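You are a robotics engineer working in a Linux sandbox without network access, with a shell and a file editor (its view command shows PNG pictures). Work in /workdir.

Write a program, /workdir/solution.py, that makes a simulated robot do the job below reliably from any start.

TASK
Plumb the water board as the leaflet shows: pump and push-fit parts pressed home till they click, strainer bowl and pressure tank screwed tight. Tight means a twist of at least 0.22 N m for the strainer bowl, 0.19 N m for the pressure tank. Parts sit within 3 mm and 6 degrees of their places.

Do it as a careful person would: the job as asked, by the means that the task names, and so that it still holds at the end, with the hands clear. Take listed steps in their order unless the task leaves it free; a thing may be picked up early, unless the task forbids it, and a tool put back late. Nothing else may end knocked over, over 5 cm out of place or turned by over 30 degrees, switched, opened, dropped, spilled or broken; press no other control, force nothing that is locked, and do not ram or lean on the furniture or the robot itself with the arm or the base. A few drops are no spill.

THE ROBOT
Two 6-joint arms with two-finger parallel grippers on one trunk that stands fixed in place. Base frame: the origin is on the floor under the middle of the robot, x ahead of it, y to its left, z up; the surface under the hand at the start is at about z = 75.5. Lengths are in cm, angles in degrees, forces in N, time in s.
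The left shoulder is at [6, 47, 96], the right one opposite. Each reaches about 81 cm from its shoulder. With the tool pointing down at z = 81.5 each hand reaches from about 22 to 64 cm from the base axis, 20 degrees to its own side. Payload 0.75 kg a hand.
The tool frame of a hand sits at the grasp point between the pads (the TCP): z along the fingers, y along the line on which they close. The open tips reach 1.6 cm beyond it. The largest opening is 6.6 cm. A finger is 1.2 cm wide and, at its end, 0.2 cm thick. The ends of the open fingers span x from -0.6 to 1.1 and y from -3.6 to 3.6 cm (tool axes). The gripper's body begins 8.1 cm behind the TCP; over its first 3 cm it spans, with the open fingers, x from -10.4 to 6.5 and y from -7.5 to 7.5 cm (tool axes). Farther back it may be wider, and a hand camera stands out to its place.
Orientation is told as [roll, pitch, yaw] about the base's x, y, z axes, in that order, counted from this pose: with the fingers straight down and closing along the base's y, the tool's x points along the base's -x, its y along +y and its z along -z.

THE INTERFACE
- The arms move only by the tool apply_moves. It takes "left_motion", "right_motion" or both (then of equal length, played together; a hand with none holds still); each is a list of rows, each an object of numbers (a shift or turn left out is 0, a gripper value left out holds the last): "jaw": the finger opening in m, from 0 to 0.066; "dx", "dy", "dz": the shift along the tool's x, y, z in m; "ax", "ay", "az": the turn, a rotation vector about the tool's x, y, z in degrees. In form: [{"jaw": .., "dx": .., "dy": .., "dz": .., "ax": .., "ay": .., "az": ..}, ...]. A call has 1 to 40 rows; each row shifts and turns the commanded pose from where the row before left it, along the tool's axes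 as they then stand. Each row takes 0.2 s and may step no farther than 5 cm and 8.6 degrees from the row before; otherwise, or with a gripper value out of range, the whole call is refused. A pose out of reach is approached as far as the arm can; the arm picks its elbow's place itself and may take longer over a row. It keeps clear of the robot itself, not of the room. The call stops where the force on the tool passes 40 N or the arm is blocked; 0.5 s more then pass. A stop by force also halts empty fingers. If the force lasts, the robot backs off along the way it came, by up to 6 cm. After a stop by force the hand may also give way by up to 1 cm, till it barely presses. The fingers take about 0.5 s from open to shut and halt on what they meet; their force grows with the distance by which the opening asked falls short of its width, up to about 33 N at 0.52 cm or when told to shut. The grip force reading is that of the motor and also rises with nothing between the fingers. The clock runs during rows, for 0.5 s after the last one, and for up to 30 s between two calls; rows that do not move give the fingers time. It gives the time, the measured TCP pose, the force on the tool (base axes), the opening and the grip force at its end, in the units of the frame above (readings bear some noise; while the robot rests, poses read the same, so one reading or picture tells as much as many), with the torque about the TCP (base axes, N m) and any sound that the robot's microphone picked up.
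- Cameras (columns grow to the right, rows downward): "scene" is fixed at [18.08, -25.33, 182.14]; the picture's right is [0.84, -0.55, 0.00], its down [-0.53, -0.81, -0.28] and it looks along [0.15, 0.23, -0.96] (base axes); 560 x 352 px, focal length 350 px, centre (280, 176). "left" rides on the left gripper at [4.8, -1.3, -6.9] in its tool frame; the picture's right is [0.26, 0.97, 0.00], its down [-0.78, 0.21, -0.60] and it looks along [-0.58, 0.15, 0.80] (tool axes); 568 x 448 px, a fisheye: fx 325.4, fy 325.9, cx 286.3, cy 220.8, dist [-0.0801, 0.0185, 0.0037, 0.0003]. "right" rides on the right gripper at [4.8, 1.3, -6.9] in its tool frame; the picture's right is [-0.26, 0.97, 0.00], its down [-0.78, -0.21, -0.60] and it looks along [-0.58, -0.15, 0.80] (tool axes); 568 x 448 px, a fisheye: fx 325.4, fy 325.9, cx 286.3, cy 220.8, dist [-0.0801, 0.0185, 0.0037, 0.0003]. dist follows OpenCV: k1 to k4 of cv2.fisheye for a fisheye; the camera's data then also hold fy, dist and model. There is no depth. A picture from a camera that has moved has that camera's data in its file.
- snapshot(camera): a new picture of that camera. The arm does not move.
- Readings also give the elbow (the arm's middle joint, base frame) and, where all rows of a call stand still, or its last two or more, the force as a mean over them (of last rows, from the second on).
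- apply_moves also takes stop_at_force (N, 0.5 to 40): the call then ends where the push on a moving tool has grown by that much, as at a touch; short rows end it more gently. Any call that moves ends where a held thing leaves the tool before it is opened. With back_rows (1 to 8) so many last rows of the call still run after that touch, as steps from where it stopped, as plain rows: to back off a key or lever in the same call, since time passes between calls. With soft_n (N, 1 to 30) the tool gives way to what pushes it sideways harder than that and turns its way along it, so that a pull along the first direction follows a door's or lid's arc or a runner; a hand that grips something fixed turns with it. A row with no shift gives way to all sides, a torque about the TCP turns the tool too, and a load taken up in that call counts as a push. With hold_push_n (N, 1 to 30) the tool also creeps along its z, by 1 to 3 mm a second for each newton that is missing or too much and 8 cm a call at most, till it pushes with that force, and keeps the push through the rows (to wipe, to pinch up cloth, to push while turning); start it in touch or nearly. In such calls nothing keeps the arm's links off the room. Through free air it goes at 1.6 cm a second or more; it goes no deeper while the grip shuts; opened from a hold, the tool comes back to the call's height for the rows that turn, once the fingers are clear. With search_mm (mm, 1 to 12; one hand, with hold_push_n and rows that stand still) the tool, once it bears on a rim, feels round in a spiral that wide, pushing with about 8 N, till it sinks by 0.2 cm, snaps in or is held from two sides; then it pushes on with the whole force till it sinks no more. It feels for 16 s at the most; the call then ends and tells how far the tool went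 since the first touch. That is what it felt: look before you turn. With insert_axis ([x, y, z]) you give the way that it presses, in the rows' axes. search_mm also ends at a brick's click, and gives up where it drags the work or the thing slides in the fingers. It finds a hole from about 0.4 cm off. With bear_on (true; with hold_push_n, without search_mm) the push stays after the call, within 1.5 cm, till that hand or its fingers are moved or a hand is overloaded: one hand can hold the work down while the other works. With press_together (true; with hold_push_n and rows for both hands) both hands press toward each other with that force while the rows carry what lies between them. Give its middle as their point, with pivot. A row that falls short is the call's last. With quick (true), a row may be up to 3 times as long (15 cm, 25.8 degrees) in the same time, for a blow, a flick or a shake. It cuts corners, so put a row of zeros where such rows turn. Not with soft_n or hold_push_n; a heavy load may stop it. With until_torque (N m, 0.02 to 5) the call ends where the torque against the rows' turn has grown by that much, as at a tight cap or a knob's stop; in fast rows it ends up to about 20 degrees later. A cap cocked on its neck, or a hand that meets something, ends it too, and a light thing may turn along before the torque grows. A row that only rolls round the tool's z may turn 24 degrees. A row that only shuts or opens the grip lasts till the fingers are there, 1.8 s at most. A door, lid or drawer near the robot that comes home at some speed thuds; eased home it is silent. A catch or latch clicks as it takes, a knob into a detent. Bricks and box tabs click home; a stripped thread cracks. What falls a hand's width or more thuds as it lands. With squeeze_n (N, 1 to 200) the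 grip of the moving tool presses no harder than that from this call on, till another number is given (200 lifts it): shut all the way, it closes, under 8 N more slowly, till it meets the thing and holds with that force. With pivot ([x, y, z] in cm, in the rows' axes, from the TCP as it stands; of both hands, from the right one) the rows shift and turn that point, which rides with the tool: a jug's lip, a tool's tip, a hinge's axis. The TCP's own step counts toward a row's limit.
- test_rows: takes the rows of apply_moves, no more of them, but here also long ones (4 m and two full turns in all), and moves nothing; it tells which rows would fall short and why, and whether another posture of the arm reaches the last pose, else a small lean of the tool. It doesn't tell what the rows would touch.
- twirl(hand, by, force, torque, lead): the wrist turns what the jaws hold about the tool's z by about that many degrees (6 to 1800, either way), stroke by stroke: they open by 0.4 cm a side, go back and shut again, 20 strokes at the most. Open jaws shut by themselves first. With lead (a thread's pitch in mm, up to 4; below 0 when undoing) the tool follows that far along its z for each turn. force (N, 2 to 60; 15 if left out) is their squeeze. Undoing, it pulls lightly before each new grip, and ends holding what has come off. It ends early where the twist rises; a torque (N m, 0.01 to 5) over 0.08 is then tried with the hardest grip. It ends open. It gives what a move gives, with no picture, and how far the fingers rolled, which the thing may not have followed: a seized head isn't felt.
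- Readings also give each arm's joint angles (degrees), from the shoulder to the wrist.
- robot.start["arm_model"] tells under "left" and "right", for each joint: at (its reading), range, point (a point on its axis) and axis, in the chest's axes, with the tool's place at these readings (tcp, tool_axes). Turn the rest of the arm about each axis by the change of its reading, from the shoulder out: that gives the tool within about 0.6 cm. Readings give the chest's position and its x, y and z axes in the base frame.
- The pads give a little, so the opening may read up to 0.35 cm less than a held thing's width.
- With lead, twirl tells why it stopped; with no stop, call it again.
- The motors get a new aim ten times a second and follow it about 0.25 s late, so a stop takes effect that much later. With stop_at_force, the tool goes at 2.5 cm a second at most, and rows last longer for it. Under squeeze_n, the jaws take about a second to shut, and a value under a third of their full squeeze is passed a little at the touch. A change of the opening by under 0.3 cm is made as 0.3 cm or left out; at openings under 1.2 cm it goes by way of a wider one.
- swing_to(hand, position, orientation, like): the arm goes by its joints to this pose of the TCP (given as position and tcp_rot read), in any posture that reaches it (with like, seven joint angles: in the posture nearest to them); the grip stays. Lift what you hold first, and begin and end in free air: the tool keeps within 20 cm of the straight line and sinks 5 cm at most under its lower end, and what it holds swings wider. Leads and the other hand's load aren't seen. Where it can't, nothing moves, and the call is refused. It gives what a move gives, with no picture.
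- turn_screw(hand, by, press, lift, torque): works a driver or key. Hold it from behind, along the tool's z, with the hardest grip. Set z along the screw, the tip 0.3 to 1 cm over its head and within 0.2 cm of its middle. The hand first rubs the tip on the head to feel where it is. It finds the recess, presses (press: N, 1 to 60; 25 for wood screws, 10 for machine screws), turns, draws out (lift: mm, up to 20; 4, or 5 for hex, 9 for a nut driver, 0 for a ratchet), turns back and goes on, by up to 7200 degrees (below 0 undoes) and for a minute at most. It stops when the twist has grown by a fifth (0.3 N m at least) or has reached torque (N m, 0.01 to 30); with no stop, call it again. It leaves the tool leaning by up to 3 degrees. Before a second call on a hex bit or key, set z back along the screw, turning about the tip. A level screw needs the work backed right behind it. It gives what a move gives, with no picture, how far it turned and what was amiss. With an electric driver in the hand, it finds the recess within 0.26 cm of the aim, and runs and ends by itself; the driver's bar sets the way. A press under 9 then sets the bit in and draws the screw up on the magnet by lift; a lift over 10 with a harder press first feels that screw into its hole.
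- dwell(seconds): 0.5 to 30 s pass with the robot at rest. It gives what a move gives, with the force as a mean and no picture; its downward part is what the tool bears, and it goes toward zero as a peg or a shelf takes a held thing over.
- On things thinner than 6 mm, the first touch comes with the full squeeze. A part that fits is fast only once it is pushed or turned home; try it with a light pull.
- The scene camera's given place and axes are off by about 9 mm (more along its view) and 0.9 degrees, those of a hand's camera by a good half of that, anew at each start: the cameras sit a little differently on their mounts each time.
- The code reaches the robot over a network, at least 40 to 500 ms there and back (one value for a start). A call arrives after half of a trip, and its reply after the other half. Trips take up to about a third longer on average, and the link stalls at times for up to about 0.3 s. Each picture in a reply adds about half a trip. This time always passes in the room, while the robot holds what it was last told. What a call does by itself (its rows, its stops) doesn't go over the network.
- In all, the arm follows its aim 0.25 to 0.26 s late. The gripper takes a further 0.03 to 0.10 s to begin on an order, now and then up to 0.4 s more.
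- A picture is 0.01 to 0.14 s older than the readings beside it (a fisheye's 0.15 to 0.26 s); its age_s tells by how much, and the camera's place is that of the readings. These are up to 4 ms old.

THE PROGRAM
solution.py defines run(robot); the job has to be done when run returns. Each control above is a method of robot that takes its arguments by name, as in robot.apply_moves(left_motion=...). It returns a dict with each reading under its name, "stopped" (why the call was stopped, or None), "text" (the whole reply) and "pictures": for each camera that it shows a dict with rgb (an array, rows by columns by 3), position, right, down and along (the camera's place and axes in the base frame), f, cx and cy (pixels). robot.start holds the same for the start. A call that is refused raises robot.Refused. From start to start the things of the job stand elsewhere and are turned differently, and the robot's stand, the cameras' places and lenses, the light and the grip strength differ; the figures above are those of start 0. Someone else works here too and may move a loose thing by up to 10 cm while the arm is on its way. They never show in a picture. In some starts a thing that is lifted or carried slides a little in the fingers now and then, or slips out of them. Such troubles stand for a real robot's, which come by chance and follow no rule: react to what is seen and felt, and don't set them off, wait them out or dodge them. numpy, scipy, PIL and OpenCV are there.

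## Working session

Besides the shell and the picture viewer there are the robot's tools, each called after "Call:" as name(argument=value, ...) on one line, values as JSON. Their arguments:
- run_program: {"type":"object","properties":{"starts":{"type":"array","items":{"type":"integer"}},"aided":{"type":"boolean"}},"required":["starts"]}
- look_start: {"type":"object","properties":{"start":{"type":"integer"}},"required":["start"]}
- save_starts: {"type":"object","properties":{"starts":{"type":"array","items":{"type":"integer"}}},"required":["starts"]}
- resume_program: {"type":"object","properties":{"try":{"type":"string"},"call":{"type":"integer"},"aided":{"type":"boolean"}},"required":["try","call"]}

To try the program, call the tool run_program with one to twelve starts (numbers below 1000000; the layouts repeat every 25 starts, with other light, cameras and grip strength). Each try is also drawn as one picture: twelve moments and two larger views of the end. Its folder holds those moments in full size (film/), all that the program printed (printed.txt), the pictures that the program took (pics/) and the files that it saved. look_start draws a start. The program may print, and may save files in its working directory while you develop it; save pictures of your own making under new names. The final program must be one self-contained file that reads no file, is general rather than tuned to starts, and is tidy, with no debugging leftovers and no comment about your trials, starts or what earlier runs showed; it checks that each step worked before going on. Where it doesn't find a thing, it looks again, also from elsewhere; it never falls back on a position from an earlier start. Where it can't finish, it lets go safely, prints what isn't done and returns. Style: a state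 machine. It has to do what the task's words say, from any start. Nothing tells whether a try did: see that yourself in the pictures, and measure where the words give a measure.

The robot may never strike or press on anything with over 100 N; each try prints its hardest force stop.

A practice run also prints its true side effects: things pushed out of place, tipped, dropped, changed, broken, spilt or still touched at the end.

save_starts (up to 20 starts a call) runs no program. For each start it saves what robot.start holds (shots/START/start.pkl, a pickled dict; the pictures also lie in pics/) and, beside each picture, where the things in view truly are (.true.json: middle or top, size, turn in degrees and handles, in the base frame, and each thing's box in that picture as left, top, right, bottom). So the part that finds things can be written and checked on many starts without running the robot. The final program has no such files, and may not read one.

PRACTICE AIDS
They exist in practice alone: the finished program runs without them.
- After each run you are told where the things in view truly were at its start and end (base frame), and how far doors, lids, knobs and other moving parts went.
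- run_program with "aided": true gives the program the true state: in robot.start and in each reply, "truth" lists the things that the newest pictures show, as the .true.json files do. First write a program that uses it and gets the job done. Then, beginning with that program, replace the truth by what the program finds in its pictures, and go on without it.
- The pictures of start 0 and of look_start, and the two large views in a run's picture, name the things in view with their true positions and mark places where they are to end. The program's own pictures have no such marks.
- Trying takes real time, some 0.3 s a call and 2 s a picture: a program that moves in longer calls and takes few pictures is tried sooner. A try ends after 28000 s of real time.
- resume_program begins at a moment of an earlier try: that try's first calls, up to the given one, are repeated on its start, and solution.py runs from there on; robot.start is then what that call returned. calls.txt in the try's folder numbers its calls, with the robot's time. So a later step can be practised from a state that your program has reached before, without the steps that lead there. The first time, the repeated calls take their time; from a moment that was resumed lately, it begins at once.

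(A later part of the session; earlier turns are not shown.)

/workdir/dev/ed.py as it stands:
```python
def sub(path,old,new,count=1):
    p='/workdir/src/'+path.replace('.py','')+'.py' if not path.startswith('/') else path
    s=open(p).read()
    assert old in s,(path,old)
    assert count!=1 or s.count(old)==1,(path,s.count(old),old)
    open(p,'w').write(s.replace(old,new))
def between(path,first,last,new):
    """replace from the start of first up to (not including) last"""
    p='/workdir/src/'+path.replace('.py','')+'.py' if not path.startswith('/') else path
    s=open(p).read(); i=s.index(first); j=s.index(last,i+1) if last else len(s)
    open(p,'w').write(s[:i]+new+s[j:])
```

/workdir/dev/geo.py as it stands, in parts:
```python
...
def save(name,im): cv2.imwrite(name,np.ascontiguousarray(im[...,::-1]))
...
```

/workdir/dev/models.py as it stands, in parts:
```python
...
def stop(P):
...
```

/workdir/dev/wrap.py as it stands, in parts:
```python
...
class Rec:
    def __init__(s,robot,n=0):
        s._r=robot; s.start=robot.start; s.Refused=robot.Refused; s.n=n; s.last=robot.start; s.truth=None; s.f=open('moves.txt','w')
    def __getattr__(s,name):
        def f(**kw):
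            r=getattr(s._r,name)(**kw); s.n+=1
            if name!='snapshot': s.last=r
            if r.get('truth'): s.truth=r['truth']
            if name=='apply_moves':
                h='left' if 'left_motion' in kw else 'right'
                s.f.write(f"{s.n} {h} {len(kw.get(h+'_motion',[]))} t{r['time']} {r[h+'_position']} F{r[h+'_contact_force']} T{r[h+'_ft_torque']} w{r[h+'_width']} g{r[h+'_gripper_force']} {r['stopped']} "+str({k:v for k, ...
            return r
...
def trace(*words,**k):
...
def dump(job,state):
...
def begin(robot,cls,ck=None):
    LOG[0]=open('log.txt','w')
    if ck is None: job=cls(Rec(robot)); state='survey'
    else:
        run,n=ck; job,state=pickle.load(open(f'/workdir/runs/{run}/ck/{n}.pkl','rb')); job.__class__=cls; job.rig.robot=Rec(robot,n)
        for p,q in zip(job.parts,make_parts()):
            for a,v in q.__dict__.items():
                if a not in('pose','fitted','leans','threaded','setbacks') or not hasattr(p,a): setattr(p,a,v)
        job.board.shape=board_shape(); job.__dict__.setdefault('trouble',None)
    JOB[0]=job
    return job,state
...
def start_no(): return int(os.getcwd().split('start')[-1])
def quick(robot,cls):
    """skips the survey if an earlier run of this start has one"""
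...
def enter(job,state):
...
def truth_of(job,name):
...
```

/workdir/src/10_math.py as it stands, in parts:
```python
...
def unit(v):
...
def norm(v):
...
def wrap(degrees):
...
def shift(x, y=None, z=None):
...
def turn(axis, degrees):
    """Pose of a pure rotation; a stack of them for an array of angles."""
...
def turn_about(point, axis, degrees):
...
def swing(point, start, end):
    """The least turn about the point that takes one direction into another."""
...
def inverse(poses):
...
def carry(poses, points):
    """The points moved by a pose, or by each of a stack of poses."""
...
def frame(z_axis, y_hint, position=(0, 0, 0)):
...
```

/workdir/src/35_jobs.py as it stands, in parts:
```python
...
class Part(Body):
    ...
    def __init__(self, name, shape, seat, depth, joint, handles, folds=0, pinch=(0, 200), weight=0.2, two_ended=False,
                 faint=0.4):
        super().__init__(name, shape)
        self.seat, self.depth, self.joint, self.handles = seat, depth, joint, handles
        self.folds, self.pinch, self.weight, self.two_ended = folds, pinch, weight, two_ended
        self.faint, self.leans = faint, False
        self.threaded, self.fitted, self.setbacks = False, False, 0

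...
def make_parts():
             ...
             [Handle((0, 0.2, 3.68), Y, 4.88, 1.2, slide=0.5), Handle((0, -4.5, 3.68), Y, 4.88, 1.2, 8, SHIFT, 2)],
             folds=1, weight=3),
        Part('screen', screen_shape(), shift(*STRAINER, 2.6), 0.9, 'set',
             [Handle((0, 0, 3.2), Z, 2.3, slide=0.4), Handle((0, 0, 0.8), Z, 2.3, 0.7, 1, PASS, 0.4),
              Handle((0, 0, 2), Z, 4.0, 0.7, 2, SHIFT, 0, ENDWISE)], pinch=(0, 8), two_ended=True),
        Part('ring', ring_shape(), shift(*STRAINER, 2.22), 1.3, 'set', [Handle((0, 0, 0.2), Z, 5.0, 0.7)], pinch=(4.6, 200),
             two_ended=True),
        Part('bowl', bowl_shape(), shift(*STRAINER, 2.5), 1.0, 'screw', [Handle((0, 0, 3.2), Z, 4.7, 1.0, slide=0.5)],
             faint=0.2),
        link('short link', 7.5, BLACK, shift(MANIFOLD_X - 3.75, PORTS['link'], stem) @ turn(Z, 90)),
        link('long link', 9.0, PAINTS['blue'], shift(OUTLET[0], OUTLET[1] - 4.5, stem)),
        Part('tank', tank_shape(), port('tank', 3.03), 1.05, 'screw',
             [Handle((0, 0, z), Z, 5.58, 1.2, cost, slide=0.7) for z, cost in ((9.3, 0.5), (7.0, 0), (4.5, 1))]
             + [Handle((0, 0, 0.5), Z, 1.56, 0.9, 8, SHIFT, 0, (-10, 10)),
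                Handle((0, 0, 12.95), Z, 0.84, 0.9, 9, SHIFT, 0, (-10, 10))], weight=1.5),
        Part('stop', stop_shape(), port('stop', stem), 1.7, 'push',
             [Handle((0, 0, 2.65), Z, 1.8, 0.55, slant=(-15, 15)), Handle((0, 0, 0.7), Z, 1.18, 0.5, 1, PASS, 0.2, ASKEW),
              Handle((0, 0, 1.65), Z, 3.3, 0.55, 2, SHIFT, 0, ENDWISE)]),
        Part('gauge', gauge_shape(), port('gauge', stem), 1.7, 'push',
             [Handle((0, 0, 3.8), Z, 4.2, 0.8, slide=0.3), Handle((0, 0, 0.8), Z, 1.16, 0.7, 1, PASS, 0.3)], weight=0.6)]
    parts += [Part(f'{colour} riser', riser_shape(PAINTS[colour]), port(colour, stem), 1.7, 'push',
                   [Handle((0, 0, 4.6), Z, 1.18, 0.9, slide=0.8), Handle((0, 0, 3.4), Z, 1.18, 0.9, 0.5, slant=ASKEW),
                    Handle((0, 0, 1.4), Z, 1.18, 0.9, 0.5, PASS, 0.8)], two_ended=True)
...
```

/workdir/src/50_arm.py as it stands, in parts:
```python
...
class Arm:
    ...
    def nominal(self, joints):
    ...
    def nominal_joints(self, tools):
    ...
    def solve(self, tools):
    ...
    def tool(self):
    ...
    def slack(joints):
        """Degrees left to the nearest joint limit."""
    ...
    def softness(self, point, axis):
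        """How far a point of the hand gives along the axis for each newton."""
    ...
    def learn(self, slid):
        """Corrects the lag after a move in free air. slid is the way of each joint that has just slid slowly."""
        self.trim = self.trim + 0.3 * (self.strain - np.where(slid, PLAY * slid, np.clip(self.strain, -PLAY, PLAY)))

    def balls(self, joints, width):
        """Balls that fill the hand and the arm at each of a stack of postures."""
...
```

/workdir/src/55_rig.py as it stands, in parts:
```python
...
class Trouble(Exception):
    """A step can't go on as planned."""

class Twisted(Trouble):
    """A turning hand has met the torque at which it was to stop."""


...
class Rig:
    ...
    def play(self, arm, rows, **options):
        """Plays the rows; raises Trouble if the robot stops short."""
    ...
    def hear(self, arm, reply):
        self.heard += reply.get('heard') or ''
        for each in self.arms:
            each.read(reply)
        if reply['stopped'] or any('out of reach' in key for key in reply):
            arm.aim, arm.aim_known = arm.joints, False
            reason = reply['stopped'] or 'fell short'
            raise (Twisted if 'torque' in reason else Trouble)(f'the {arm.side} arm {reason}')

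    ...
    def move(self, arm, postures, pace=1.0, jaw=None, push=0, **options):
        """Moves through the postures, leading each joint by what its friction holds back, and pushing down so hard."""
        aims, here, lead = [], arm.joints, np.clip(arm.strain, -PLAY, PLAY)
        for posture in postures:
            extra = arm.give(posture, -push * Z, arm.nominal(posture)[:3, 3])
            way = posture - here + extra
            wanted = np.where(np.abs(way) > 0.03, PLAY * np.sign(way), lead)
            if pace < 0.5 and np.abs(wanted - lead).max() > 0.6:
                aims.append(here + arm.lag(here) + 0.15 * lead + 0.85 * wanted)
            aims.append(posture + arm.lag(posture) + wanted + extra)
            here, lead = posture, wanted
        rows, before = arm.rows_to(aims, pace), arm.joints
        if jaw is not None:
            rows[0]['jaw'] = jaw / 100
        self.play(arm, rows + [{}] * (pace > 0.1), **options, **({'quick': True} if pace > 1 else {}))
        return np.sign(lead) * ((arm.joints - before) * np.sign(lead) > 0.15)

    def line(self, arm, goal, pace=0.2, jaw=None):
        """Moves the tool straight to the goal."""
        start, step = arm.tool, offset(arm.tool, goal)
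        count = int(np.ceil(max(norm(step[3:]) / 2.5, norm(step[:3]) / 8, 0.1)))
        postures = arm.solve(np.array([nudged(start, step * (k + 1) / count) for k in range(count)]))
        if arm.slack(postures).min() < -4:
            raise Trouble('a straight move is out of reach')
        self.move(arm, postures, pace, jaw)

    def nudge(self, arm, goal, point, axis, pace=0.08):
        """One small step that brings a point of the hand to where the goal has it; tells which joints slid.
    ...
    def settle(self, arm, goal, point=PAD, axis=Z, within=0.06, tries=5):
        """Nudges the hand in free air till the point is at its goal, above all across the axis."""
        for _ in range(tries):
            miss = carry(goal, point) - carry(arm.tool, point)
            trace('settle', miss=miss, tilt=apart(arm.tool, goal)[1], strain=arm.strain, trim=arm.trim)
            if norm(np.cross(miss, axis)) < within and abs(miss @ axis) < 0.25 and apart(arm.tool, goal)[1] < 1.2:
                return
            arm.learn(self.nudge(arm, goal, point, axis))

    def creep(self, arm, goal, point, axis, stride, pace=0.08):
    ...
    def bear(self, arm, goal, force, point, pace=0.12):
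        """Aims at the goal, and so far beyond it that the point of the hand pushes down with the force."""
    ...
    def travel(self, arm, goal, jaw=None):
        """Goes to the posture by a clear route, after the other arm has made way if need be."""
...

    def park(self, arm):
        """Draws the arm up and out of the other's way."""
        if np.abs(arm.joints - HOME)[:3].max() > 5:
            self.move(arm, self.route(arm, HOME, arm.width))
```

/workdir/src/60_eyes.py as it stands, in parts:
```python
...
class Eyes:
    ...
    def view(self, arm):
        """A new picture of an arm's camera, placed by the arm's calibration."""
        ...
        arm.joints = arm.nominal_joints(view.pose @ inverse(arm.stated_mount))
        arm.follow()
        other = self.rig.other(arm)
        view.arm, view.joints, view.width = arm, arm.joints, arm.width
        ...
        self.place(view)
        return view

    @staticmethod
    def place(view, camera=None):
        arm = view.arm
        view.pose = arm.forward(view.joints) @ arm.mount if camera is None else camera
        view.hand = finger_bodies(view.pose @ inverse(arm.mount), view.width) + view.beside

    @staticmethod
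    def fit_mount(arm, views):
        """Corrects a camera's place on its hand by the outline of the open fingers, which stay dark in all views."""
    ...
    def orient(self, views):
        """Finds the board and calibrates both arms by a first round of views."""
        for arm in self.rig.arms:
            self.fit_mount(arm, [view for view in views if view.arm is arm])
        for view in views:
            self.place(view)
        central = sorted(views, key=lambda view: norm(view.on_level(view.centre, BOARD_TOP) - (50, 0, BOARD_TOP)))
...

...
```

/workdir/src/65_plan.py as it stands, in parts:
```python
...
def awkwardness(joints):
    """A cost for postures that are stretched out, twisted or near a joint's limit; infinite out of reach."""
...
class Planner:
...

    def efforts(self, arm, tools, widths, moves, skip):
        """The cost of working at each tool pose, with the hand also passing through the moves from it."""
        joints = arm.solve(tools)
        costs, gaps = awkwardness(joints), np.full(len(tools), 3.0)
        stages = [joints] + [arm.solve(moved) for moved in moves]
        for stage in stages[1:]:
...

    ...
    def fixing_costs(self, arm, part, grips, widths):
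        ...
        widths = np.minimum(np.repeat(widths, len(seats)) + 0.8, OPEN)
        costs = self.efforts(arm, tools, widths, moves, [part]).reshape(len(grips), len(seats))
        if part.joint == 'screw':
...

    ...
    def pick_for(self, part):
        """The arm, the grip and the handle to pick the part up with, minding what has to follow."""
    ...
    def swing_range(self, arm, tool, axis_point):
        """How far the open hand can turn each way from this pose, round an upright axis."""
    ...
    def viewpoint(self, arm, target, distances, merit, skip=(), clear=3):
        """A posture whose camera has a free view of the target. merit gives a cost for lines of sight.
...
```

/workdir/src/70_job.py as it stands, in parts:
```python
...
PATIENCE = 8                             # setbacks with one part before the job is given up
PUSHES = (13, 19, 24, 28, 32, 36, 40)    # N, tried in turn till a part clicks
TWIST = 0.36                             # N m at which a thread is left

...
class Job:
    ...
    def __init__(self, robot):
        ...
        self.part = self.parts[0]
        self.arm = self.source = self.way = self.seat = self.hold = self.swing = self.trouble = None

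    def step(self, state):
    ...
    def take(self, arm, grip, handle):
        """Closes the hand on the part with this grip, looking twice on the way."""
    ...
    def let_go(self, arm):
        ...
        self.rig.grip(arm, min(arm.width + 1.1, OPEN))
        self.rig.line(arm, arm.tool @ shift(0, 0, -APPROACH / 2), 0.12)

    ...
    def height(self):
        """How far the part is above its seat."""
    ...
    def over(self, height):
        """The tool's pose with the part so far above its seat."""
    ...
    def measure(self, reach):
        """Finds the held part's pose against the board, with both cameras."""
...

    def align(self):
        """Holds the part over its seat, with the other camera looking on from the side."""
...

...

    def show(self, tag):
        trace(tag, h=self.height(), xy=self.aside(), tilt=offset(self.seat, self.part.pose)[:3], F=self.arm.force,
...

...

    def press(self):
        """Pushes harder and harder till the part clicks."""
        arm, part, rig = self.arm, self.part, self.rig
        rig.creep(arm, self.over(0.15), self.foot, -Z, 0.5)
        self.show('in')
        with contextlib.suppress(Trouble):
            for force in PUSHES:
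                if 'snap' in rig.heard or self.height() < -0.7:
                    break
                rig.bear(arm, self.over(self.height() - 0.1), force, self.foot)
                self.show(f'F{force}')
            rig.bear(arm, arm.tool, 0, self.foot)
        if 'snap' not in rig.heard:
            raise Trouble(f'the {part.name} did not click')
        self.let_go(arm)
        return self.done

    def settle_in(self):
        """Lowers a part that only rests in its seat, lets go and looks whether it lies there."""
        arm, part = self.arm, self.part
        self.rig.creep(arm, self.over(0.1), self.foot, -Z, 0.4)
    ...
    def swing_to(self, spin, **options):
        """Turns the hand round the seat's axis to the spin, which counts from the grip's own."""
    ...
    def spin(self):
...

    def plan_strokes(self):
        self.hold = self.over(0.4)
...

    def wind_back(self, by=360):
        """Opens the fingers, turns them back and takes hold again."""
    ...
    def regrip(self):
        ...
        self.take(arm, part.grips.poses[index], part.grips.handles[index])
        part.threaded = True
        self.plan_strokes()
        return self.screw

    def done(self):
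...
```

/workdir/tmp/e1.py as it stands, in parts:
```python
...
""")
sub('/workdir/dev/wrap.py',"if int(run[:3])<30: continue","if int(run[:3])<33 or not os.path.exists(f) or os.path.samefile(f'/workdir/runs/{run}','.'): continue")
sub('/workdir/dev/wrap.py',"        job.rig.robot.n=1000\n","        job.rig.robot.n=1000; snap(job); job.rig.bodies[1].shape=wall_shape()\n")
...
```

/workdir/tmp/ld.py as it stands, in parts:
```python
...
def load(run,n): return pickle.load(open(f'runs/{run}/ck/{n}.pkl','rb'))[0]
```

```bash
cd /workdir && cat > tmp/e2.py <<'EOF'
import sys; sys.path.insert(0,'dev')
from ed import *
sub('55_rig',"""class Twisted(Trouble):
    \"\"\"A turning hand has met the torque at which it was to stop.\"\"\"
""","""class Halted(Trouble):
    \"\"\"The robot has cut a move short.\"\"\"


class Twisted(Halted):
    \"\"\"A turning hand has met the torque at which it was to stop.\"\"\"
""")
sub('55_rig',"(Twisted if 'torque' in reason else Trouble)","(Twisted if 'torque' in reason else Halted)")
sub('55_rig',"rows[0]['jaw'] = jaw / 100","rows[max(len(rows) // 2, len(rows) - 4)]['jaw'] = jaw / 100")
sub('55_rig',"def line(self, arm, goal, pace=0.2, jaw=None):","def line(self, arm, goal, pace=0.2):")
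sub('55_rig',"        self.move(arm, postures, pace, jaw)\n","        self.move(arm, postures, pace)\n")
sub('55_rig',"""            arm.learn(self.nudge(arm, goal, point, axis))
""","""            slid = self.nudge(arm, goal, point, axis)
            if norm(carry(goal, point) - carry(arm.tool, point)) > 1.1:
                raise Trouble(f'something is in the way of the {arm.side} arm')
            arm.learn(slid)
""")
sub('50_arm',"""        self.trim = self.trim + 0.3 * (self.strain - np.where(slid, PLAY * slid, np.clip(self.strain, -PLAY, PLAY)))
""","""        excess = self.strain - np.where(slid, PLAY * slid, np.clip(self.strain, -PLAY, PLAY))
        self.trim = np.clip(self.trim + 0.3 * excess, -0.9, 0.9)
""")
sub('35_jobs',"        self.threaded, self.fitted, self.setbacks = False, False, 0","        self.threaded, self.fitted, self.turned, self.setbacks = False, False, 0, 0")
sub('35_jobs',"""                 faint=0.4):""","""                 faint=0.4, sink=0.5):""")
sub('35_jobs',"self.faint, self.leans = faint, False","self.faint, self.sink, self.leans = faint, sink, False")
sub('35_jobs',"             faint=0.2),","             faint=0.2, sink=-0.4),")
sub('35_jobs',"(-10, 10))], weight=1.5),","(-10, 10))], weight=1.5, sink=0.2),")
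between('70_job',"    def align(self):","    def show(self",'''    def watch(self):
        """Has the other camera look on from the side."""
        other, closing = self.rig.other(self.arm), self.over(0)[:3, 1]
        if self.rig.is_parked(other) or not self.watched:
            self.rig.travel(other, self.planner.viewpoint(
                other, self.seat[:3, 3] + (self.part.depth + 0.5) * Z, (14, 18, 23, 29, 36),
                lambda sights: norm(sights) / 6 - 4 * (unit(sights) @ closing) ** 2 + 4 * unit(sights)[:, 2] ** 2, [self.part]), OPEN)
        self.watched = True

    def align(self):
        """Holds the part over its seat."""
        arm, self.seat, self.watched, self.dips = self.arm, self.way.place, False, 0
        self.rig.travel(arm, arm.solve(self.over(self.part.depth + HOVER)))
        self.watch()
        arm.bias = np.eye(4)
        self.measure(0.8)
        return self.inspect if arm.slack(arm.solve(self.over(0))) < 0 else self.dip

    def dip(self):
        """Tries the part at its seat's mouth, a little farther round each time."""
        arm, part, rig = self.arm, self.part, self.rig
        if self.dips == DIPS:
            raise Trouble(f'the {part.name} does not go in')
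        if self.dips:
            rig.line(arm, shift(0, 0, part.depth + 1.3 - self.height()) @ arm.tool, 0.1)
        self.watch()
        rig.line(arm, self.over(part.depth + 1.1), 0.1)
        rig.settle(arm, self.over(part.depth + 1.1), self.foot, within=0.2, tries=2)
        self.measure(0.4)
        count, self.dips = max(self.dips - 1, 0), self.dips + 1
        aside = shift(0.09 * np.sqrt(count) * turn(Z, 137.5 * count + 90 * part.setbacks)[:3, 0])
        rig.line(arm, aside @ self.over(part.depth + 0.45), 0.08)
        rig.settle(arm, aside @ self.over(part.depth + 0.3), self.foot)
        self.show(f'over {self.dips}')
        rig.heard = ''
        rig.nudge(arm, aside @ self.over(part.depth - 0.25), self.foot, -Z)
        self.show('touch')
        for force in (3, 6):
            if self.height() > part.depth - part.sink - 0.2:
                rig.bear(arm, aside @ self.over(self.height() - 0.1), force, self.foot)
        self.show('dipped')
        if self.height() > part.depth - part.sink or norm(self.aside()) > 0.5:
            return self.dip
        return {'push': self.press, 'set': self.settle_in, 'screw': self.start_thread}[part.joint]

''')
between('70_job',"    def press(self):","    def settle_in",'''    def press(self):
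        """Pushes harder and harder till the part clicks. After a force stop only a brisk push gets farther."""
        arm, part, rig, pace = self.arm, self.part, self.rig, 0.12
        rig.park(rig.other(arm))
        for force in PUSHES:
            if 'snap' in rig.heard or self.height() < -0.8 or norm(self.aside()) > 0.8:
                break
            try:
                rig.bear(arm, self.over(min(self.height() - 0.1, 0.3)), force, self.foot, pace)
            except Halted as e:
                pace = 1.0
                trace('the', str(e)[:90])
            self.show(f'F{force}')
        rig.bear(arm, arm.tool, 0, self.foot, 0.4)
        if 'snap' not in rig.heard:
            raise Trouble(f'the {part.name} did not click')
        self.let_go(arm)
        return self.done

''')
between('70_job',"    def plan_strokes(self):","    def wind_back",'''    def stroke(self, spin, pace):
        """Turns the part towards the spin; tells whether its twist stopped the hand."""
        start = self.spin()
        try:
            self.swing_to(spin, pace=pace, push=3, until_torque=TWIST)
            return False
        except Twisted:
            return True
        finally:
            self.part.turned += start - self.spin()
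            self.show(f'turned {self.part.turned:.0f}')

    def start_thread(self):
        """Turns the part in a little, and tries with a light pull whether its thread has caught."""
        arm, part, rig = self.arm, self.part, self.rig
        rig.park(rig.other(arm))
        self.hold = self.over(0.4)
        self.swing = self.planner.swing_range(arm, self.hold, self.seat[:3, 3])
        trace('swing', *map(int, self.swing))
        part.threaded = True
        self.stroke(max(self.swing[0], -120), 0.6)
        before = self.height()
        rig.bear(arm, arm.tool, -np.clip(0.8 / arm.softness(part.position, Z), 4, 9), self.foot)
        self.show('pulled')
        if self.height() - before < 0.3:
            return self.screw
        part.threaded, part.turned = False, 0
        rig.line(arm, shift(0, 0, part.depth + 1.3 - self.height()) @ arm.tool, 0.1)
        self.swing_to(0)
        return self.dip

    def screw(self):
        """Turns the part stroke by stroke, till it stops the hand again and again within a few degrees."""
        part, stops, limit = self.part, 0, self.part.turned + 2000
        while stops < (2 if part.turned > THREAD else 4):
            if part.turned > limit:
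                raise Trouble(f'the {part.name} does not get tight')
            if stops or self.spin() - self.swing[0] < 25:
                self.wind_back(10 if stops else 360)
            start = part.turned
            stopped = self.stroke(self.swing[0], 0.3 if stops else 1.0)
            stops = stopped * (1 + stops * (part.turned - start < 12))
        self.let_go(self.arm)
        return self.done

''')
sub('70_job',"""        part.threaded = True
        self.plan_strokes()
        return self.screw
""","""        part.threaded = True
        return self.start_thread
""")
sub('70_job',"rig.bear(arm, arm.tool, 0, self.foot)\n        arm.load, part.pose","rig.bear(arm, arm.tool, 0, self.foot, 0.3)\n        arm.load, part.pose")
sub('70_job',"""PUSHES = (13, 19, 24, 28, 32, 36, 40)    # N, tried in turn till a part clicks
""","""DIPS = 9                                 # tries at a seat's mouth before the grip is thought over
PUSHES = (9, 16, 22, 28, 35, 42, 50)     # N, tried in turn till a part clicks
THREAD = 800                             # degrees that a thread takes at least
""")
sub('70_job',"        self.arm = self.source = self.way = self.seat = self.hold = self.swing = self.trouble = None","        self.arm = self.source = self.way = self.seat = self.hold = self.swing = self.trouble = None\n        self.watched, self.dips = False, 0")
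sub('70_job',"self.rig.line(arm, arm.tool @ shift(0, 0, -APPROACH / 2), 0.12)","self.rig.line(arm, arm.tool @ shift(0, 0, -APPROACH / 2), 0.15)")
sub('70_job',"""        for arm in self.rig.arms:
            if arm is not holder:
""","""        for arm in self.rig.arms:
            arm.trim = np.zeros(6)
            if arm is not holder:
""")
sub('55_rig',"""    def park(self, arm):
        \"\"\"Draws the arm up and out of the other's way.\"\"\"
        if np.abs(arm.joints - HOME)[:3].max() > 5:
""","""    @staticmethod
    def is_parked(arm):
        return np.abs(arm.joints - HOME)[:3].max() < 5

    def park(self, arm):
        \"\"\"Draws the arm up and out of the other's way.\"\"\"
        if not self.is_parked(arm):
""")
sub('65_plan',"""    def efforts(self, arm, tools, widths, moves, skip):
        \"\"\"The cost of working at each tool pose, with the hand also passing through the moves from it.\"\"\"
        joints = arm.solve(tools)
        costs, gaps = awkwardness(joints), np.full(len(tools), 3.0)
""","""    def efforts(self, arm, tools, widths, moves, skip, push=0):
        \"\"\"The cost of pushing down so hard at each tool pose, with the hand also passing through the moves from it.\"\"\"
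        joints = arm.solve(tools)
        leads = COMPLIANCE[1] * push * norm(tools[:, :2, 3] - arm.shoulder[:2]) / 100
        costs, gaps = awkwardness(joints + leads[:, None] * np.eye(6)[1]), np.full(len(tools), 3.0)
""")
sub('65_plan',"costs = self.efforts(arm, tools, widths, moves, [part]).reshape","costs = self.efforts(arm, tools, widths, moves, [part], 36 * (part.joint == 'push')).reshape")
sub('/workdir/dev/wrap.py',"""            if name=='apply_moves':
""","""            if name=='apply_moves' and JOB[0] is not None:
                h='left' if 'left_motion' in kw else 'right'; a=getattr(JOB[0].rig,h)
                s.g.write(json.dumps([s.n,h,len(kw[h+'_motion']),a.aim.round(3).tolist(),r[h+'_joint angles'],r[h+'_position'],a.load.name if a.load else '',a.aim_known,sys._getframe(2).f_code.co_name,sys._getframe(3).f_code.co_name,sys._getframe(4).f_code.co_name,bool(r['stopped'])])+'\\n'); s.g.flush()
            if name=='apply_moves':
""")
sub('/workdir/dev/wrap.py',"s.f=open('moves.txt','w')","s.f=open('moves.txt','w'); s.g=open('aims.txt','w')")
sub('/workdir/dev/wrap.py',"'threaded','setbacks')","'threaded','setbacks','turned')")
EOF
python3 tmp/e2.py && cat > dev/exp.py <<'EOF'
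from wrap import *
import wrap as W, traceback
class J(Job): pass
def drive(job,state,until):
    while state and state!=until:
        W.enter(job,state); state=job.step(state)
        if state==job.finish: return False
    return True
def part(job,name): return [p for p in job.parts if p.name==name][0]
def only(job,name):
    p=part(job,name); job.parts.remove(p); job.parts.insert(0,p); job.part=p
    return drive(job,job.pick,job.done)
def ring(job,k):
    rig=job.rig; p=job.part=part(job,'ring')
    arm,g,h=job.planner.pick_for(p)
    p.pinch=[(4.6,200),(0,4),(0,10),(0,200),(0,200)][k]; p.holds=lambda *a:True
    if k==4:
        h=h._replace(diameter=0.4,play=1.4); g=g@shift(0,2.32,0)
    job.take(arm,g,h)
    def shot(tag):
        v=job.eyes.view(arm); save(f'{tag}.png',v.rgb[::-1,::-1]); trace('shot',tag,arm.width,truth_of(job,'ring'),z=arm.tool[2,3])
    shot('r0'); rig.play(arm,[{}]*10); shot('r1')
    for i in range(4):
        try: rig.line(arm,shift(0,0,0.5 if i<3 else 3)@arm.tool,0.05)
        except Trouble as e: trace('TROUBLE',str(e)[:80])
        shot(f'r{i+2}')
def hand(job):
    rig=job.rig; a,b=rig.left,rig.right; out=[]
    for k,(z,y) in enumerate([(-Z,X),(-Z,Y),(-Z,-X),(-Z,-Y),(unit((.3,-1,-.3)),X),(unit((.3,-1,-.3)),Z)]):
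        T=frame(z,y,(40,8,92)); q=a.solve(T)
        if a.slack(q)<1: continue
        try:
            rig.travel(a,q,OPEN if k%2 else 2.0); c=carry(T,(0,0,-9))
            rig.travel(b,job.planner.viewpoint(b,c,(26,32),lambda s:norm(s)/10+12*unit(s)[:,2]**2,clear=12),OPEN)
        except Trouble as e: trace('TROUBLE',str(e)); continue
        v=job.eyes.view(b); out.append((v.rgb,v.pose,v.focal,v.centre,v.dist,a.tool,a.width,a.joints))
    pickle.dump(out,open('hand.pkl','wb'))
    rig.park(b); rig.park(a); res=[]; rnd=np.random.default_rng(0)
    for arm in rig.arms:
        n=0
        while n<120:
            T=frame(unit(rnd.normal(size=3)+(0,0,-1.2)),rnd.normal(size=3),rnd.uniform((15,-25,78),(40,25,110)))
            q=arm.nominal_joints(T)
            if arm.slack(q)<3: continue
            B=arm.balls(q,OPEN); d=(norm(B[:,:2])-B[:,3]).min()
            if not 5<d<20: continue
            n+=1; step=inverse(arm.nominal(arm.aim))@T
            row=dict(zip(('dx','dy','dz','ax','ay','az'),map(float,(*step[:3,3]/100,*Rotation.from_matrix(step[:3,:3]).as_rotvec(degrees=True)))))
            try: r=rig.robot.test_rows(**{arm.side+'_motion':[row]}); res.append((arm.side,q,r['text']))
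            except Exception as e: res.append((arm.side,q,'REFUSED '+str(e)))
    pickle.dump(res,open('body.pkl','wb'))
def curve(job):
    arm,rig=job.arm,job.rig; p=job.part
    rig.line(arm,turn_about(job.seat[:3,3],Z,job.swing[1]-5)@job.hold@shift(0,0,-3.25)) if 0 else None
    job.swing=(job.swing[0],job.swing[1]); job.wind_back(); s0=job.spin(); rig.heard=''
    for d in range(1,32,2):
        try: rig.move(arm,[arm.solve(turn_about(job.seat[:3,3],Z,s0-d)@job.hold)],0.2)
        except Trouble as e: trace('TROUBLE',str(e)[:80]); break
        trace('curve',d,s0-job.spin(),T=arm.torque,s=rig.heard)
def run(robot):
    S.PATIENCE=3; s=start_no()
    job,state=quick(robot,J)
    if s in (15,17,18,19,21): return ring(job,(15,17,18,19,21).index(s))
    if s==20: return hand(job)
    if only(job,'pump'): job.done()
    if s in (12,22,23):
        lg=job.let_go
        def let_go(arm):
            if sys._getframe(1).f_code.co_name=='screw': curve(job)
            lg(arm)
        job.let_go=let_go; W.dump=lambda *a:None
    only(job,'tank')
EOF
python3 -c "
import sys; sys.path.insert(0,'dev'); import exp"; sed -n 1,12p dev/geo.py
```

```text
import numpy as np, cv2, json, pickle
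from scipy.spatial.transform import Rotation as Rot
def camR(c): return np.array([c['right'],c['down'],c['along']],float).T
def proj(c,P,R=None,p=None):
    R=camR(c) if R is None else R; p=np.array(c['position']) if p is None else p
    q=(np.asarray(P,float)-p)@R
    if c.get('model')=='fisheye':
        r=np.hypot(q[...,0],q[...,1])+1e-12; th=np.arctan2(r,q[...,2]); k=c['dist']; t2=th*th
        d=th*(1+t2*(k[0]+t2*(k[1]+t2*(k[2]+t2*k[3]))))/r
        return np.stack([c['f']*d*q[...,0]+c['cx'],c['fy']*d*q[...,1]+c['cy']],-1)
    return np.stack([c['f']*q[...,0]/q[...,2]+c['cx'],c['f']*q[...,1]/q[...,2]+c['cy']],-1)
def ortho(c,z,x0,x1,y0,y1,s):
```

```bash
cd /workdir && cat dev/exp.py && cat dev/geo.py | head -60 && wc -l src/*
```

```text
from wrap import *
import wrap as W, traceback
class J(Job): pass
def drive(job,state,until):
    while state and state!=until:
        W.enter(job,state); state=job.step(state)
        if state==job.finish: return False
    return True
def part(job,name): return [p for p in job.parts if p.name==name][0]
def only(job,name):
    p=part(job,name); job.parts.remove(p); job.parts.insert(0,p); job.part=p
    return drive(job,job.pick,job.done)
def ring(job,k):
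    rig=job.rig; p=job.part=part(job,'ring')
    arm,g,h=job.planner.pick_for(p)
    p.pinch=[(4.6,200),(0,4),(0,10),(0,200),(0,200)][k]; p.holds=lambda *a:True
    if k==4:
        h=h._replace(diameter=0.4,play=1.4); g=g@shift(0,2.32,0)
    job.take(arm,g,h)
    def shot(tag):
        v=job.eyes.view(arm); save(f'{tag}.png',v.rgb[::-1,::-1]); trace('shot',tag,arm.width,truth_of(job,'ring'),z=arm.tool[2,3])
    shot('r0'); rig.play(arm,[{}]*10); shot('r1')
    for i in range(4):
        try: rig.line(arm,shift(0,0,0.5 if i<3 else 3)@arm.tool,0.05)
        except Trouble as e: trace('TROUBLE',str(e)[:80])
        shot(f'r{i+2}')
def hand(job):
    rig=job.rig; a,b=rig.left,rig.right; out=[]
    for k,(z,y) in enumerate([(-Z,X),(-Z,Y),(-Z,-X),(-Z,-Y),(unit((.3,-1,-.3)),X),(unit((.3,-1,-.3)),Z)]):
        T=frame(z,y,(40,8,92)); q=a.solve(T)
        if a.slack(q)<1: continue
        try:
            rig.travel(a,q,OPEN if k%2 else 2.0); c=carry(T,(0,0,-9))
            rig.travel(b,job.planner.viewpoint(b,c,(26,32),lambda s:norm(s)/10+12*unit(s)[:,2]**2,clear=12),OPEN)
        except Trouble as e: trace('TROUBLE',str(e)); continue
        v=job.eyes.view(b); out.append((v.rgb,v.pose,v.focal,v.centre,v.dist,a.tool,a.width,a.joints))
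    pickle.dump(out,open('hand.pkl','wb'))
    rig.park(b); rig.park(a); res=[]; rnd=np.random.default_rng(0)
    for arm in rig.arms:
        n=0
        while n<120:
            T=frame(unit(rnd.normal(size=3)+(0,0,-1.2)),rnd.normal(size=3),rnd.uniform((15,-25,78),(40,25,110)))
            q=arm.nominal_joints(T)
            if arm.slack(q)<3: continue
            B=arm.balls(q,OPEN); d=(norm(B[:,:2])-B[:,3]).min()
            if not 5<d<20: continue
            n+=1; step=inverse(arm.nominal(arm.aim))@T
            row=dict(zip(('dx','dy','dz','ax','ay','az'),map(float,(*step[:3,3]/100,*Rotation.from_matrix(step[:3,:3]).as_rotvec(degrees=True)))))
            try: r=rig.robot.test_rows(**{arm.side+'_motion':[row]}); res.append((arm.side,q,r['text']))
            except Exception as e: res.append((arm.side,q,'REFUSED '+str(e)))
    pickle.dump(res,open('body.pkl','wb'))
def curve(job):
    arm,rig=job.arm,job.rig; p=job.part
    rig.line(arm,turn_about(job.seat[:3,3],Z,job.swing[1]-5)@job.hold@shift(0,0,-3.25)) if 0 else None
    job.swing=(job.swing[0],job.swing[1]); job.wind_back(); s0=job.spin(); rig.heard=''
    for d in range(1,32,2):
        try: rig.move(arm,[arm.solve(turn_about(job.seat[:3,3],Z,s0-d)@job.hold)],0.2)
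        except Trouble as e: trace('TROUBLE',str(e)[:80]); break
        trace('curve',d,s0-job.spin(),T=arm.torque,s=rig.heard)
def run(robot):
    S.PATIENCE=3; s=start_no()
    job,state=quick(robot,J)
    if s in (15,17,18,19,21): return ring(job,(15,17,18,19,21).index(s))
    if s==20: return hand(job)
    if only(job,'pump'): job.done()
    if s in (12,22,23):
        lg=job.let_go
        def let_go(arm):
            if sys._getframe(1).f_code.co_name=='screw': curve(job)
            lg(arm)
        job.let_go=let_go; W.dump=lambda *a:None
    only(job,'tank')
import numpy as np, cv2, json, pickle
from scipy.spatial.transform import Rotation as Rot
def camR(c): return np.array([c['right'],c['down'],c['along']],float).T
def proj(c,P,R=None,p=None):
    R=camR(c) if R is None else R; p=np.array(c['position']) if p is None else p
    q=(np.asarray(P,float)-p)@R
    if c.get('model')=='fisheye':
        r=np.hypot(q[...,0],q[...,1])+1e-12; th=np.arctan2(r,q[...,2]); k=c['dist']; t2=th*th
        d=th*(1+t2*(k[0]+t2*(k[1]+t2*(k[2]+t2*k[3]))))/r
        return np.stack([c['f']*d*q[...,0]+c['cx'],c['fy']*d*q[...,1]+c['cy']],-1)
    return np.stack([c['f']*q[...,0]/q[...,2]+c['cx'],c['f']*q[...,1]/q[...,2]+c['cy']],-1)
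def ortho(c,z,x0,x1,y0,y1,s):
    xs=np.arange(x1,x0,-1/s); ys=np.arange(y1,y0,-1/s)
    P=np.stack(np.broadcast_arrays(xs[:,None],ys[None,:],z),-1)
    uv=proj(c,P).astype(np.float32)
    return cv2.remap(c['rgb'],uv[...,0],uv[...,1],cv2.INTER_CUBIC)
def start(i): return pickle.load(open(f'/workdir/shots/{i}/start.pkl','rb'))
def truth(i):
    d={}
    for c in ['scene','left','right']:
        for t in json.load(open(f'/workdir/shots/{i}/pics/000_{c}.true.json'))['things']:
            d[(t['name'],tuple(t['centre']))]=t
    return list(d.values())
def save(name,im): cv2.imwrite(name,np.ascontiguousarray(im[...,::-1]))
def tile(ims,n):
    h=max(i.shape[0] for i in ims); w=max(i.shape[1] for i in ims)
    out=np.zeros((h*((len(ims)+n-1)//n),w*n,3),np.uint8)
    for k,i in enumerate(ims): out[k//n*h:k//n*h+i.shape[0],k%n*w:k%n*w+i.shape[1]]=i
    return out
def calls(run):
    out=[]; f=open(f'/workdir/runs/{run}/calls.pkl','rb')
    try:
        while True: out.append(pickle.load(f))
    except Exception: return out
    22 src/00_head.py
     2 src/05_trace.py
   121 src/10_math.py
   201 src/20_solids.py
   151 src/30_parts.py
   137 src/35_jobs.py
   204 src/40_fit.py
   186 src/50_arm.py
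   221 src/55_rig.py
   207 src/60_eyes.py
   202 src/62_find.py
   262 src/65_plan.py
   470 src/70_job.py
  2386 total
```

```bash
cd /workdir && cat dev/wrap.py && cat dev/S.py && cat solution.py && cat dev/ed.py
```

```text
"""dev wrapper: logging, pictures, checkpoints"""
import S
from S import *
from tru import poses_from
class Rec:
    def __init__(s,robot,n=0):
        s._r=robot; s.start=robot.start; s.Refused=robot.Refused; s.n=n; s.last=robot.start; s.truth=None; s.f=open('moves.txt','w'); s.g=open('aims.txt','w')
    def __getattr__(s,name):
        def f(**kw):
            r=getattr(s._r,name)(**kw); s.n+=1
            if name!='snapshot': s.last=r
            if r.get('truth'): s.truth=r['truth']
            if name=='apply_moves' and JOB[0] is not None:
                h='left' if 'left_motion' in kw else 'right'; a=getattr(JOB[0].rig,h)
                s.g.write(json.dumps([s.n,h,len(kw[h+'_motion']),a.aim.round(3).tolist(),r[h+'_joint angles'],r[h+'_position'],a.load.name if a.load else '',a.aim_known,sys._getframe(2).f_code.co_name,sys._getframe(3).f_code.co_name,sys._getframe(4).f_code.co_name,bool(r['stopped'])])+'\n'); s.g.flush()
            if name=='apply_moves':
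                h='left' if 'left_motion' in kw else 'right'
                s.f.write(f"{s.n} {h} {len(kw.get(h+'_motion',[]))} t{r['time']} {r[h+'_position']} F{r[h+'_contact_force']} T{r[h+'_ft_torque']} w{r[h+'_width']} g{r[h+'_gripper_force']} {r['stopped']} "+str({k:v for k,v in r.items() if not k.startswith(('left_','right_','chest')) and k not in('text','time','pictures','stopped','truth')})+'\n'); s.f.flush()
            return r
        return f
LOG=[None]; JOB=[None]; NP=[0]
def fmt(v):
    if isinstance(v,(float,np.floating)): return f'{v:.2f}'
    if isinstance(v,np.ndarray): return '['+' '.join(f'{x:.2f}' for x in v.ravel())+']'
    return str(v)
def trace(*words,**k):
    job=JOB[0]; fit=k.pop('fit',None)
    if fit is not None:
        sh,c=fit.support(); k=dict(share=sh,n=int(c),**k); NP[0]+=1; k['pic']=NP[0]
        if words[0]=='spot' and job.rig.robot.truth: k['err']=versus(job,fit.things[0])
        vs=list(dict.fromkeys(o.view for o in fit.outlines))
        if vs: os.makedirs('fits',exist_ok=True); cv2.imwrite(f'fits/{NP[0]:03d}.jpg',tile([draw(v,fit.outlines,1.5,text=f'{NP[0]} {v.arm.side} {words[0]} {fit.support(view=v)[0]:.2f}') for v in vs],len(vs))[...,::-1].copy())
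    LOG[0].write(f'{job.rig.robot.n:4d} '+' '.join(map(fmt,words))+' '+' '.join(f'{a}={fmt(b)}' for a,b in k.items())+'\n'); LOG[0].flush()
S.trace=trace
def dump(job,state):
    r=job.rig.robot; job.rig.robot=None
    keep=[(p,p.__dict__.pop('grips',None)) for p in job.parts]
    os.makedirs('ck',exist_ok=True); pickle.dump((job,state),open(f'ck/{r.n}.pkl','wb'))
    job.rig.robot=r
    for p,g in keep:
        if g is not None: p.grips=g
def begin(robot,cls,ck=None):
    LOG[0]=open('log.txt','w')
    if ck is None: job=cls(Rec(robot)); state='survey'
    else:
        run,n=ck; job,state=pickle.load(open(f'/workdir/runs/{run}/ck/{n}.pkl','rb')); job.__class__=cls; job.rig.robot=Rec(robot,n)
        for p,q in zip(job.parts,make_parts()):
            for a,v in q.__dict__.items():
                if a not in('pose','fitted','leans','threaded','setbacks','turned') or not hasattr(p,a): setattr(p,a,v)
        job.board.shape=board_shape(); job.__dict__.setdefault('trouble',None)
    JOB[0]=job
    return job,state
def snap(job):
    for p in job.parts:
        if p.pose is None or p.leans: continue
        low=carry(p.pose,p.shape.edges(p.shape.middle+1000*Y)[0])[:,2].min()
        levels=np.array([74,76.2,77.0,74.5,74.4,75.2] if abs(p.pose[2,2])>.9 and ('link' in p.name or 'riser' in p.name or p.name in('ring','tank')) else [74,76.2])
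        if p.name=='ring': levels=np.array([77.0])
        p.pose=shift(0,0,levels[np.abs(levels-low).argmin()]-low)@p.pose
def start_no(): return int(os.getcwd().split('start')[-1])
def quick(robot,cls):
    """skips the survey if an earlier run of this start has one"""
    import glob
    for f in sorted(glob.glob(f'/workdir/runs/*_start{start_no()}/ck/42.pkl'))[::-1]:
        run=f.split('/')[3]
        if int(run[:3])<33 or not os.path.exists(f) or os.path.samefile(f'/workdir/runs/{run}','.'): continue
        job,state=begin(robot,cls,(run,42)); job.rig.robot.n=0
        for arm in job.rig.arms:
            arm.read(robot.start); arm.aim,arm.aim_known=arm.joints+arm.lag(arm.joints),False
        job.rig.robot.n=1000; snap(job); job.rig.bodies[1].shape=wall_shape()
        return job,'choose'
    return begin(robot,cls)
def enter(job,state):
    dump(job,state.__name__); trace('==',state.__name__,job.part and job.part.name,t=float(job.rig.robot.last['time']),cpu=time.process_time(),real=time.strftime('%H:%M:%S'))
def truth_of(job,name):
    return [(t['centre'],t['tilt'],t['yaw']) for t in job.rig.robot.truth or [] if name in t['name']]
def versus(job,part):
    out=[]
    for t in job.rig.robot.truth or []:
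        if part.name.split()[-1] in t['name']:
            c=carry(part.pose,{'pump':(0,.45,0)}.get(part.name,(-.75*('valve' in part.name),0,0))+t['size'][2]/2*Z)
            out.append((norm(c-t['centre']),fmt(c-t['centre'])+f" tilt {angle(part.pose[:3,2],Z):.1f}/{t['tilt']}"))
    return min(out)[1] if out else '-'
import os; os.environ['OPENBLAS_NUM_THREADS']='1'
import glob as _g
for _f in sorted(_g.glob('/workdir/src/*.py')): exec(compile(open(_f).read(),_f,'exec'))
import pickle,json,time,sys
from geo import save,tile,start,truth,calls
np.set_printoptions(precision=2,suppress=True,linewidth=200)
def draw(view,outlines,s=1,crop=None,flip=True,text=None):
    im=cv2.resize(view.rgb,None,fx=s,fy=s,interpolation=cv2.INTER_CUBIC)
    for o in outlines:
        if o.view is not view: continue
        f=getattr(o,'found',np.ones(len(o)))
        for p,k in zip(view.project(o.points()),f):
            cv2.circle(im,tuple(int(v) for v in ((p+.5)*s-.5)*16),16 if s>1.5 else 8,(0,255,0) if k>.5 else (255,0,255),-1,cv2.LINE_AA,4)
    if crop is not None:
        c,r=crop; c=np.clip(c,r,view.size-r); im=im[int((c[1]-r)*s):int((c[1]+r)*s),int((c[0]-r)*s):int((c[0]+r)*s)]
    if flip and view.dist is not None: im=im[::-1,::-1].copy()
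    if text is not None: cv2.putText(im,str(text),(4,18),0,.55,(255,255,0),2)
    return im
def render(view,bodies,step=1):
    u,v=np.meshgrid(np.arange(0,view.size[0],step),np.arange(0,view.size[1],step))
    d,c,t,i=cast(bodies+view.hand,view.position,view.rays(np.stack([u,v],-1).reshape(-1,2).astype(float)))
    return c.reshape(u.shape+(3,)).astype(np.uint8)
import sys; sys.path.insert(0,'/workdir/dev')
from exp import run
def sub(path,old,new,count=1):
    p='/workdir/src/'+path.replace('.py','')+'.py' if not path.startswith('/') else path
    s=open(p).read()
    assert old in s,(path,old)
    assert count!=1 or s.count(old)==1,(path,s.count(old),old)
    open(p,'w').write(s.replace(old,new))
def between(path,first,last,new):
    """replace from the start of first up to (not including) last"""
    p='/workdir/src/'+path.replace('.py','')+'.py' if not path.startswith('/') else path
    s=open(p).read(); i=s.index(first); j=s.index(last,i+1) if last else len(s)
    open(p,'w').write(s[:i]+new+s[j:])
```

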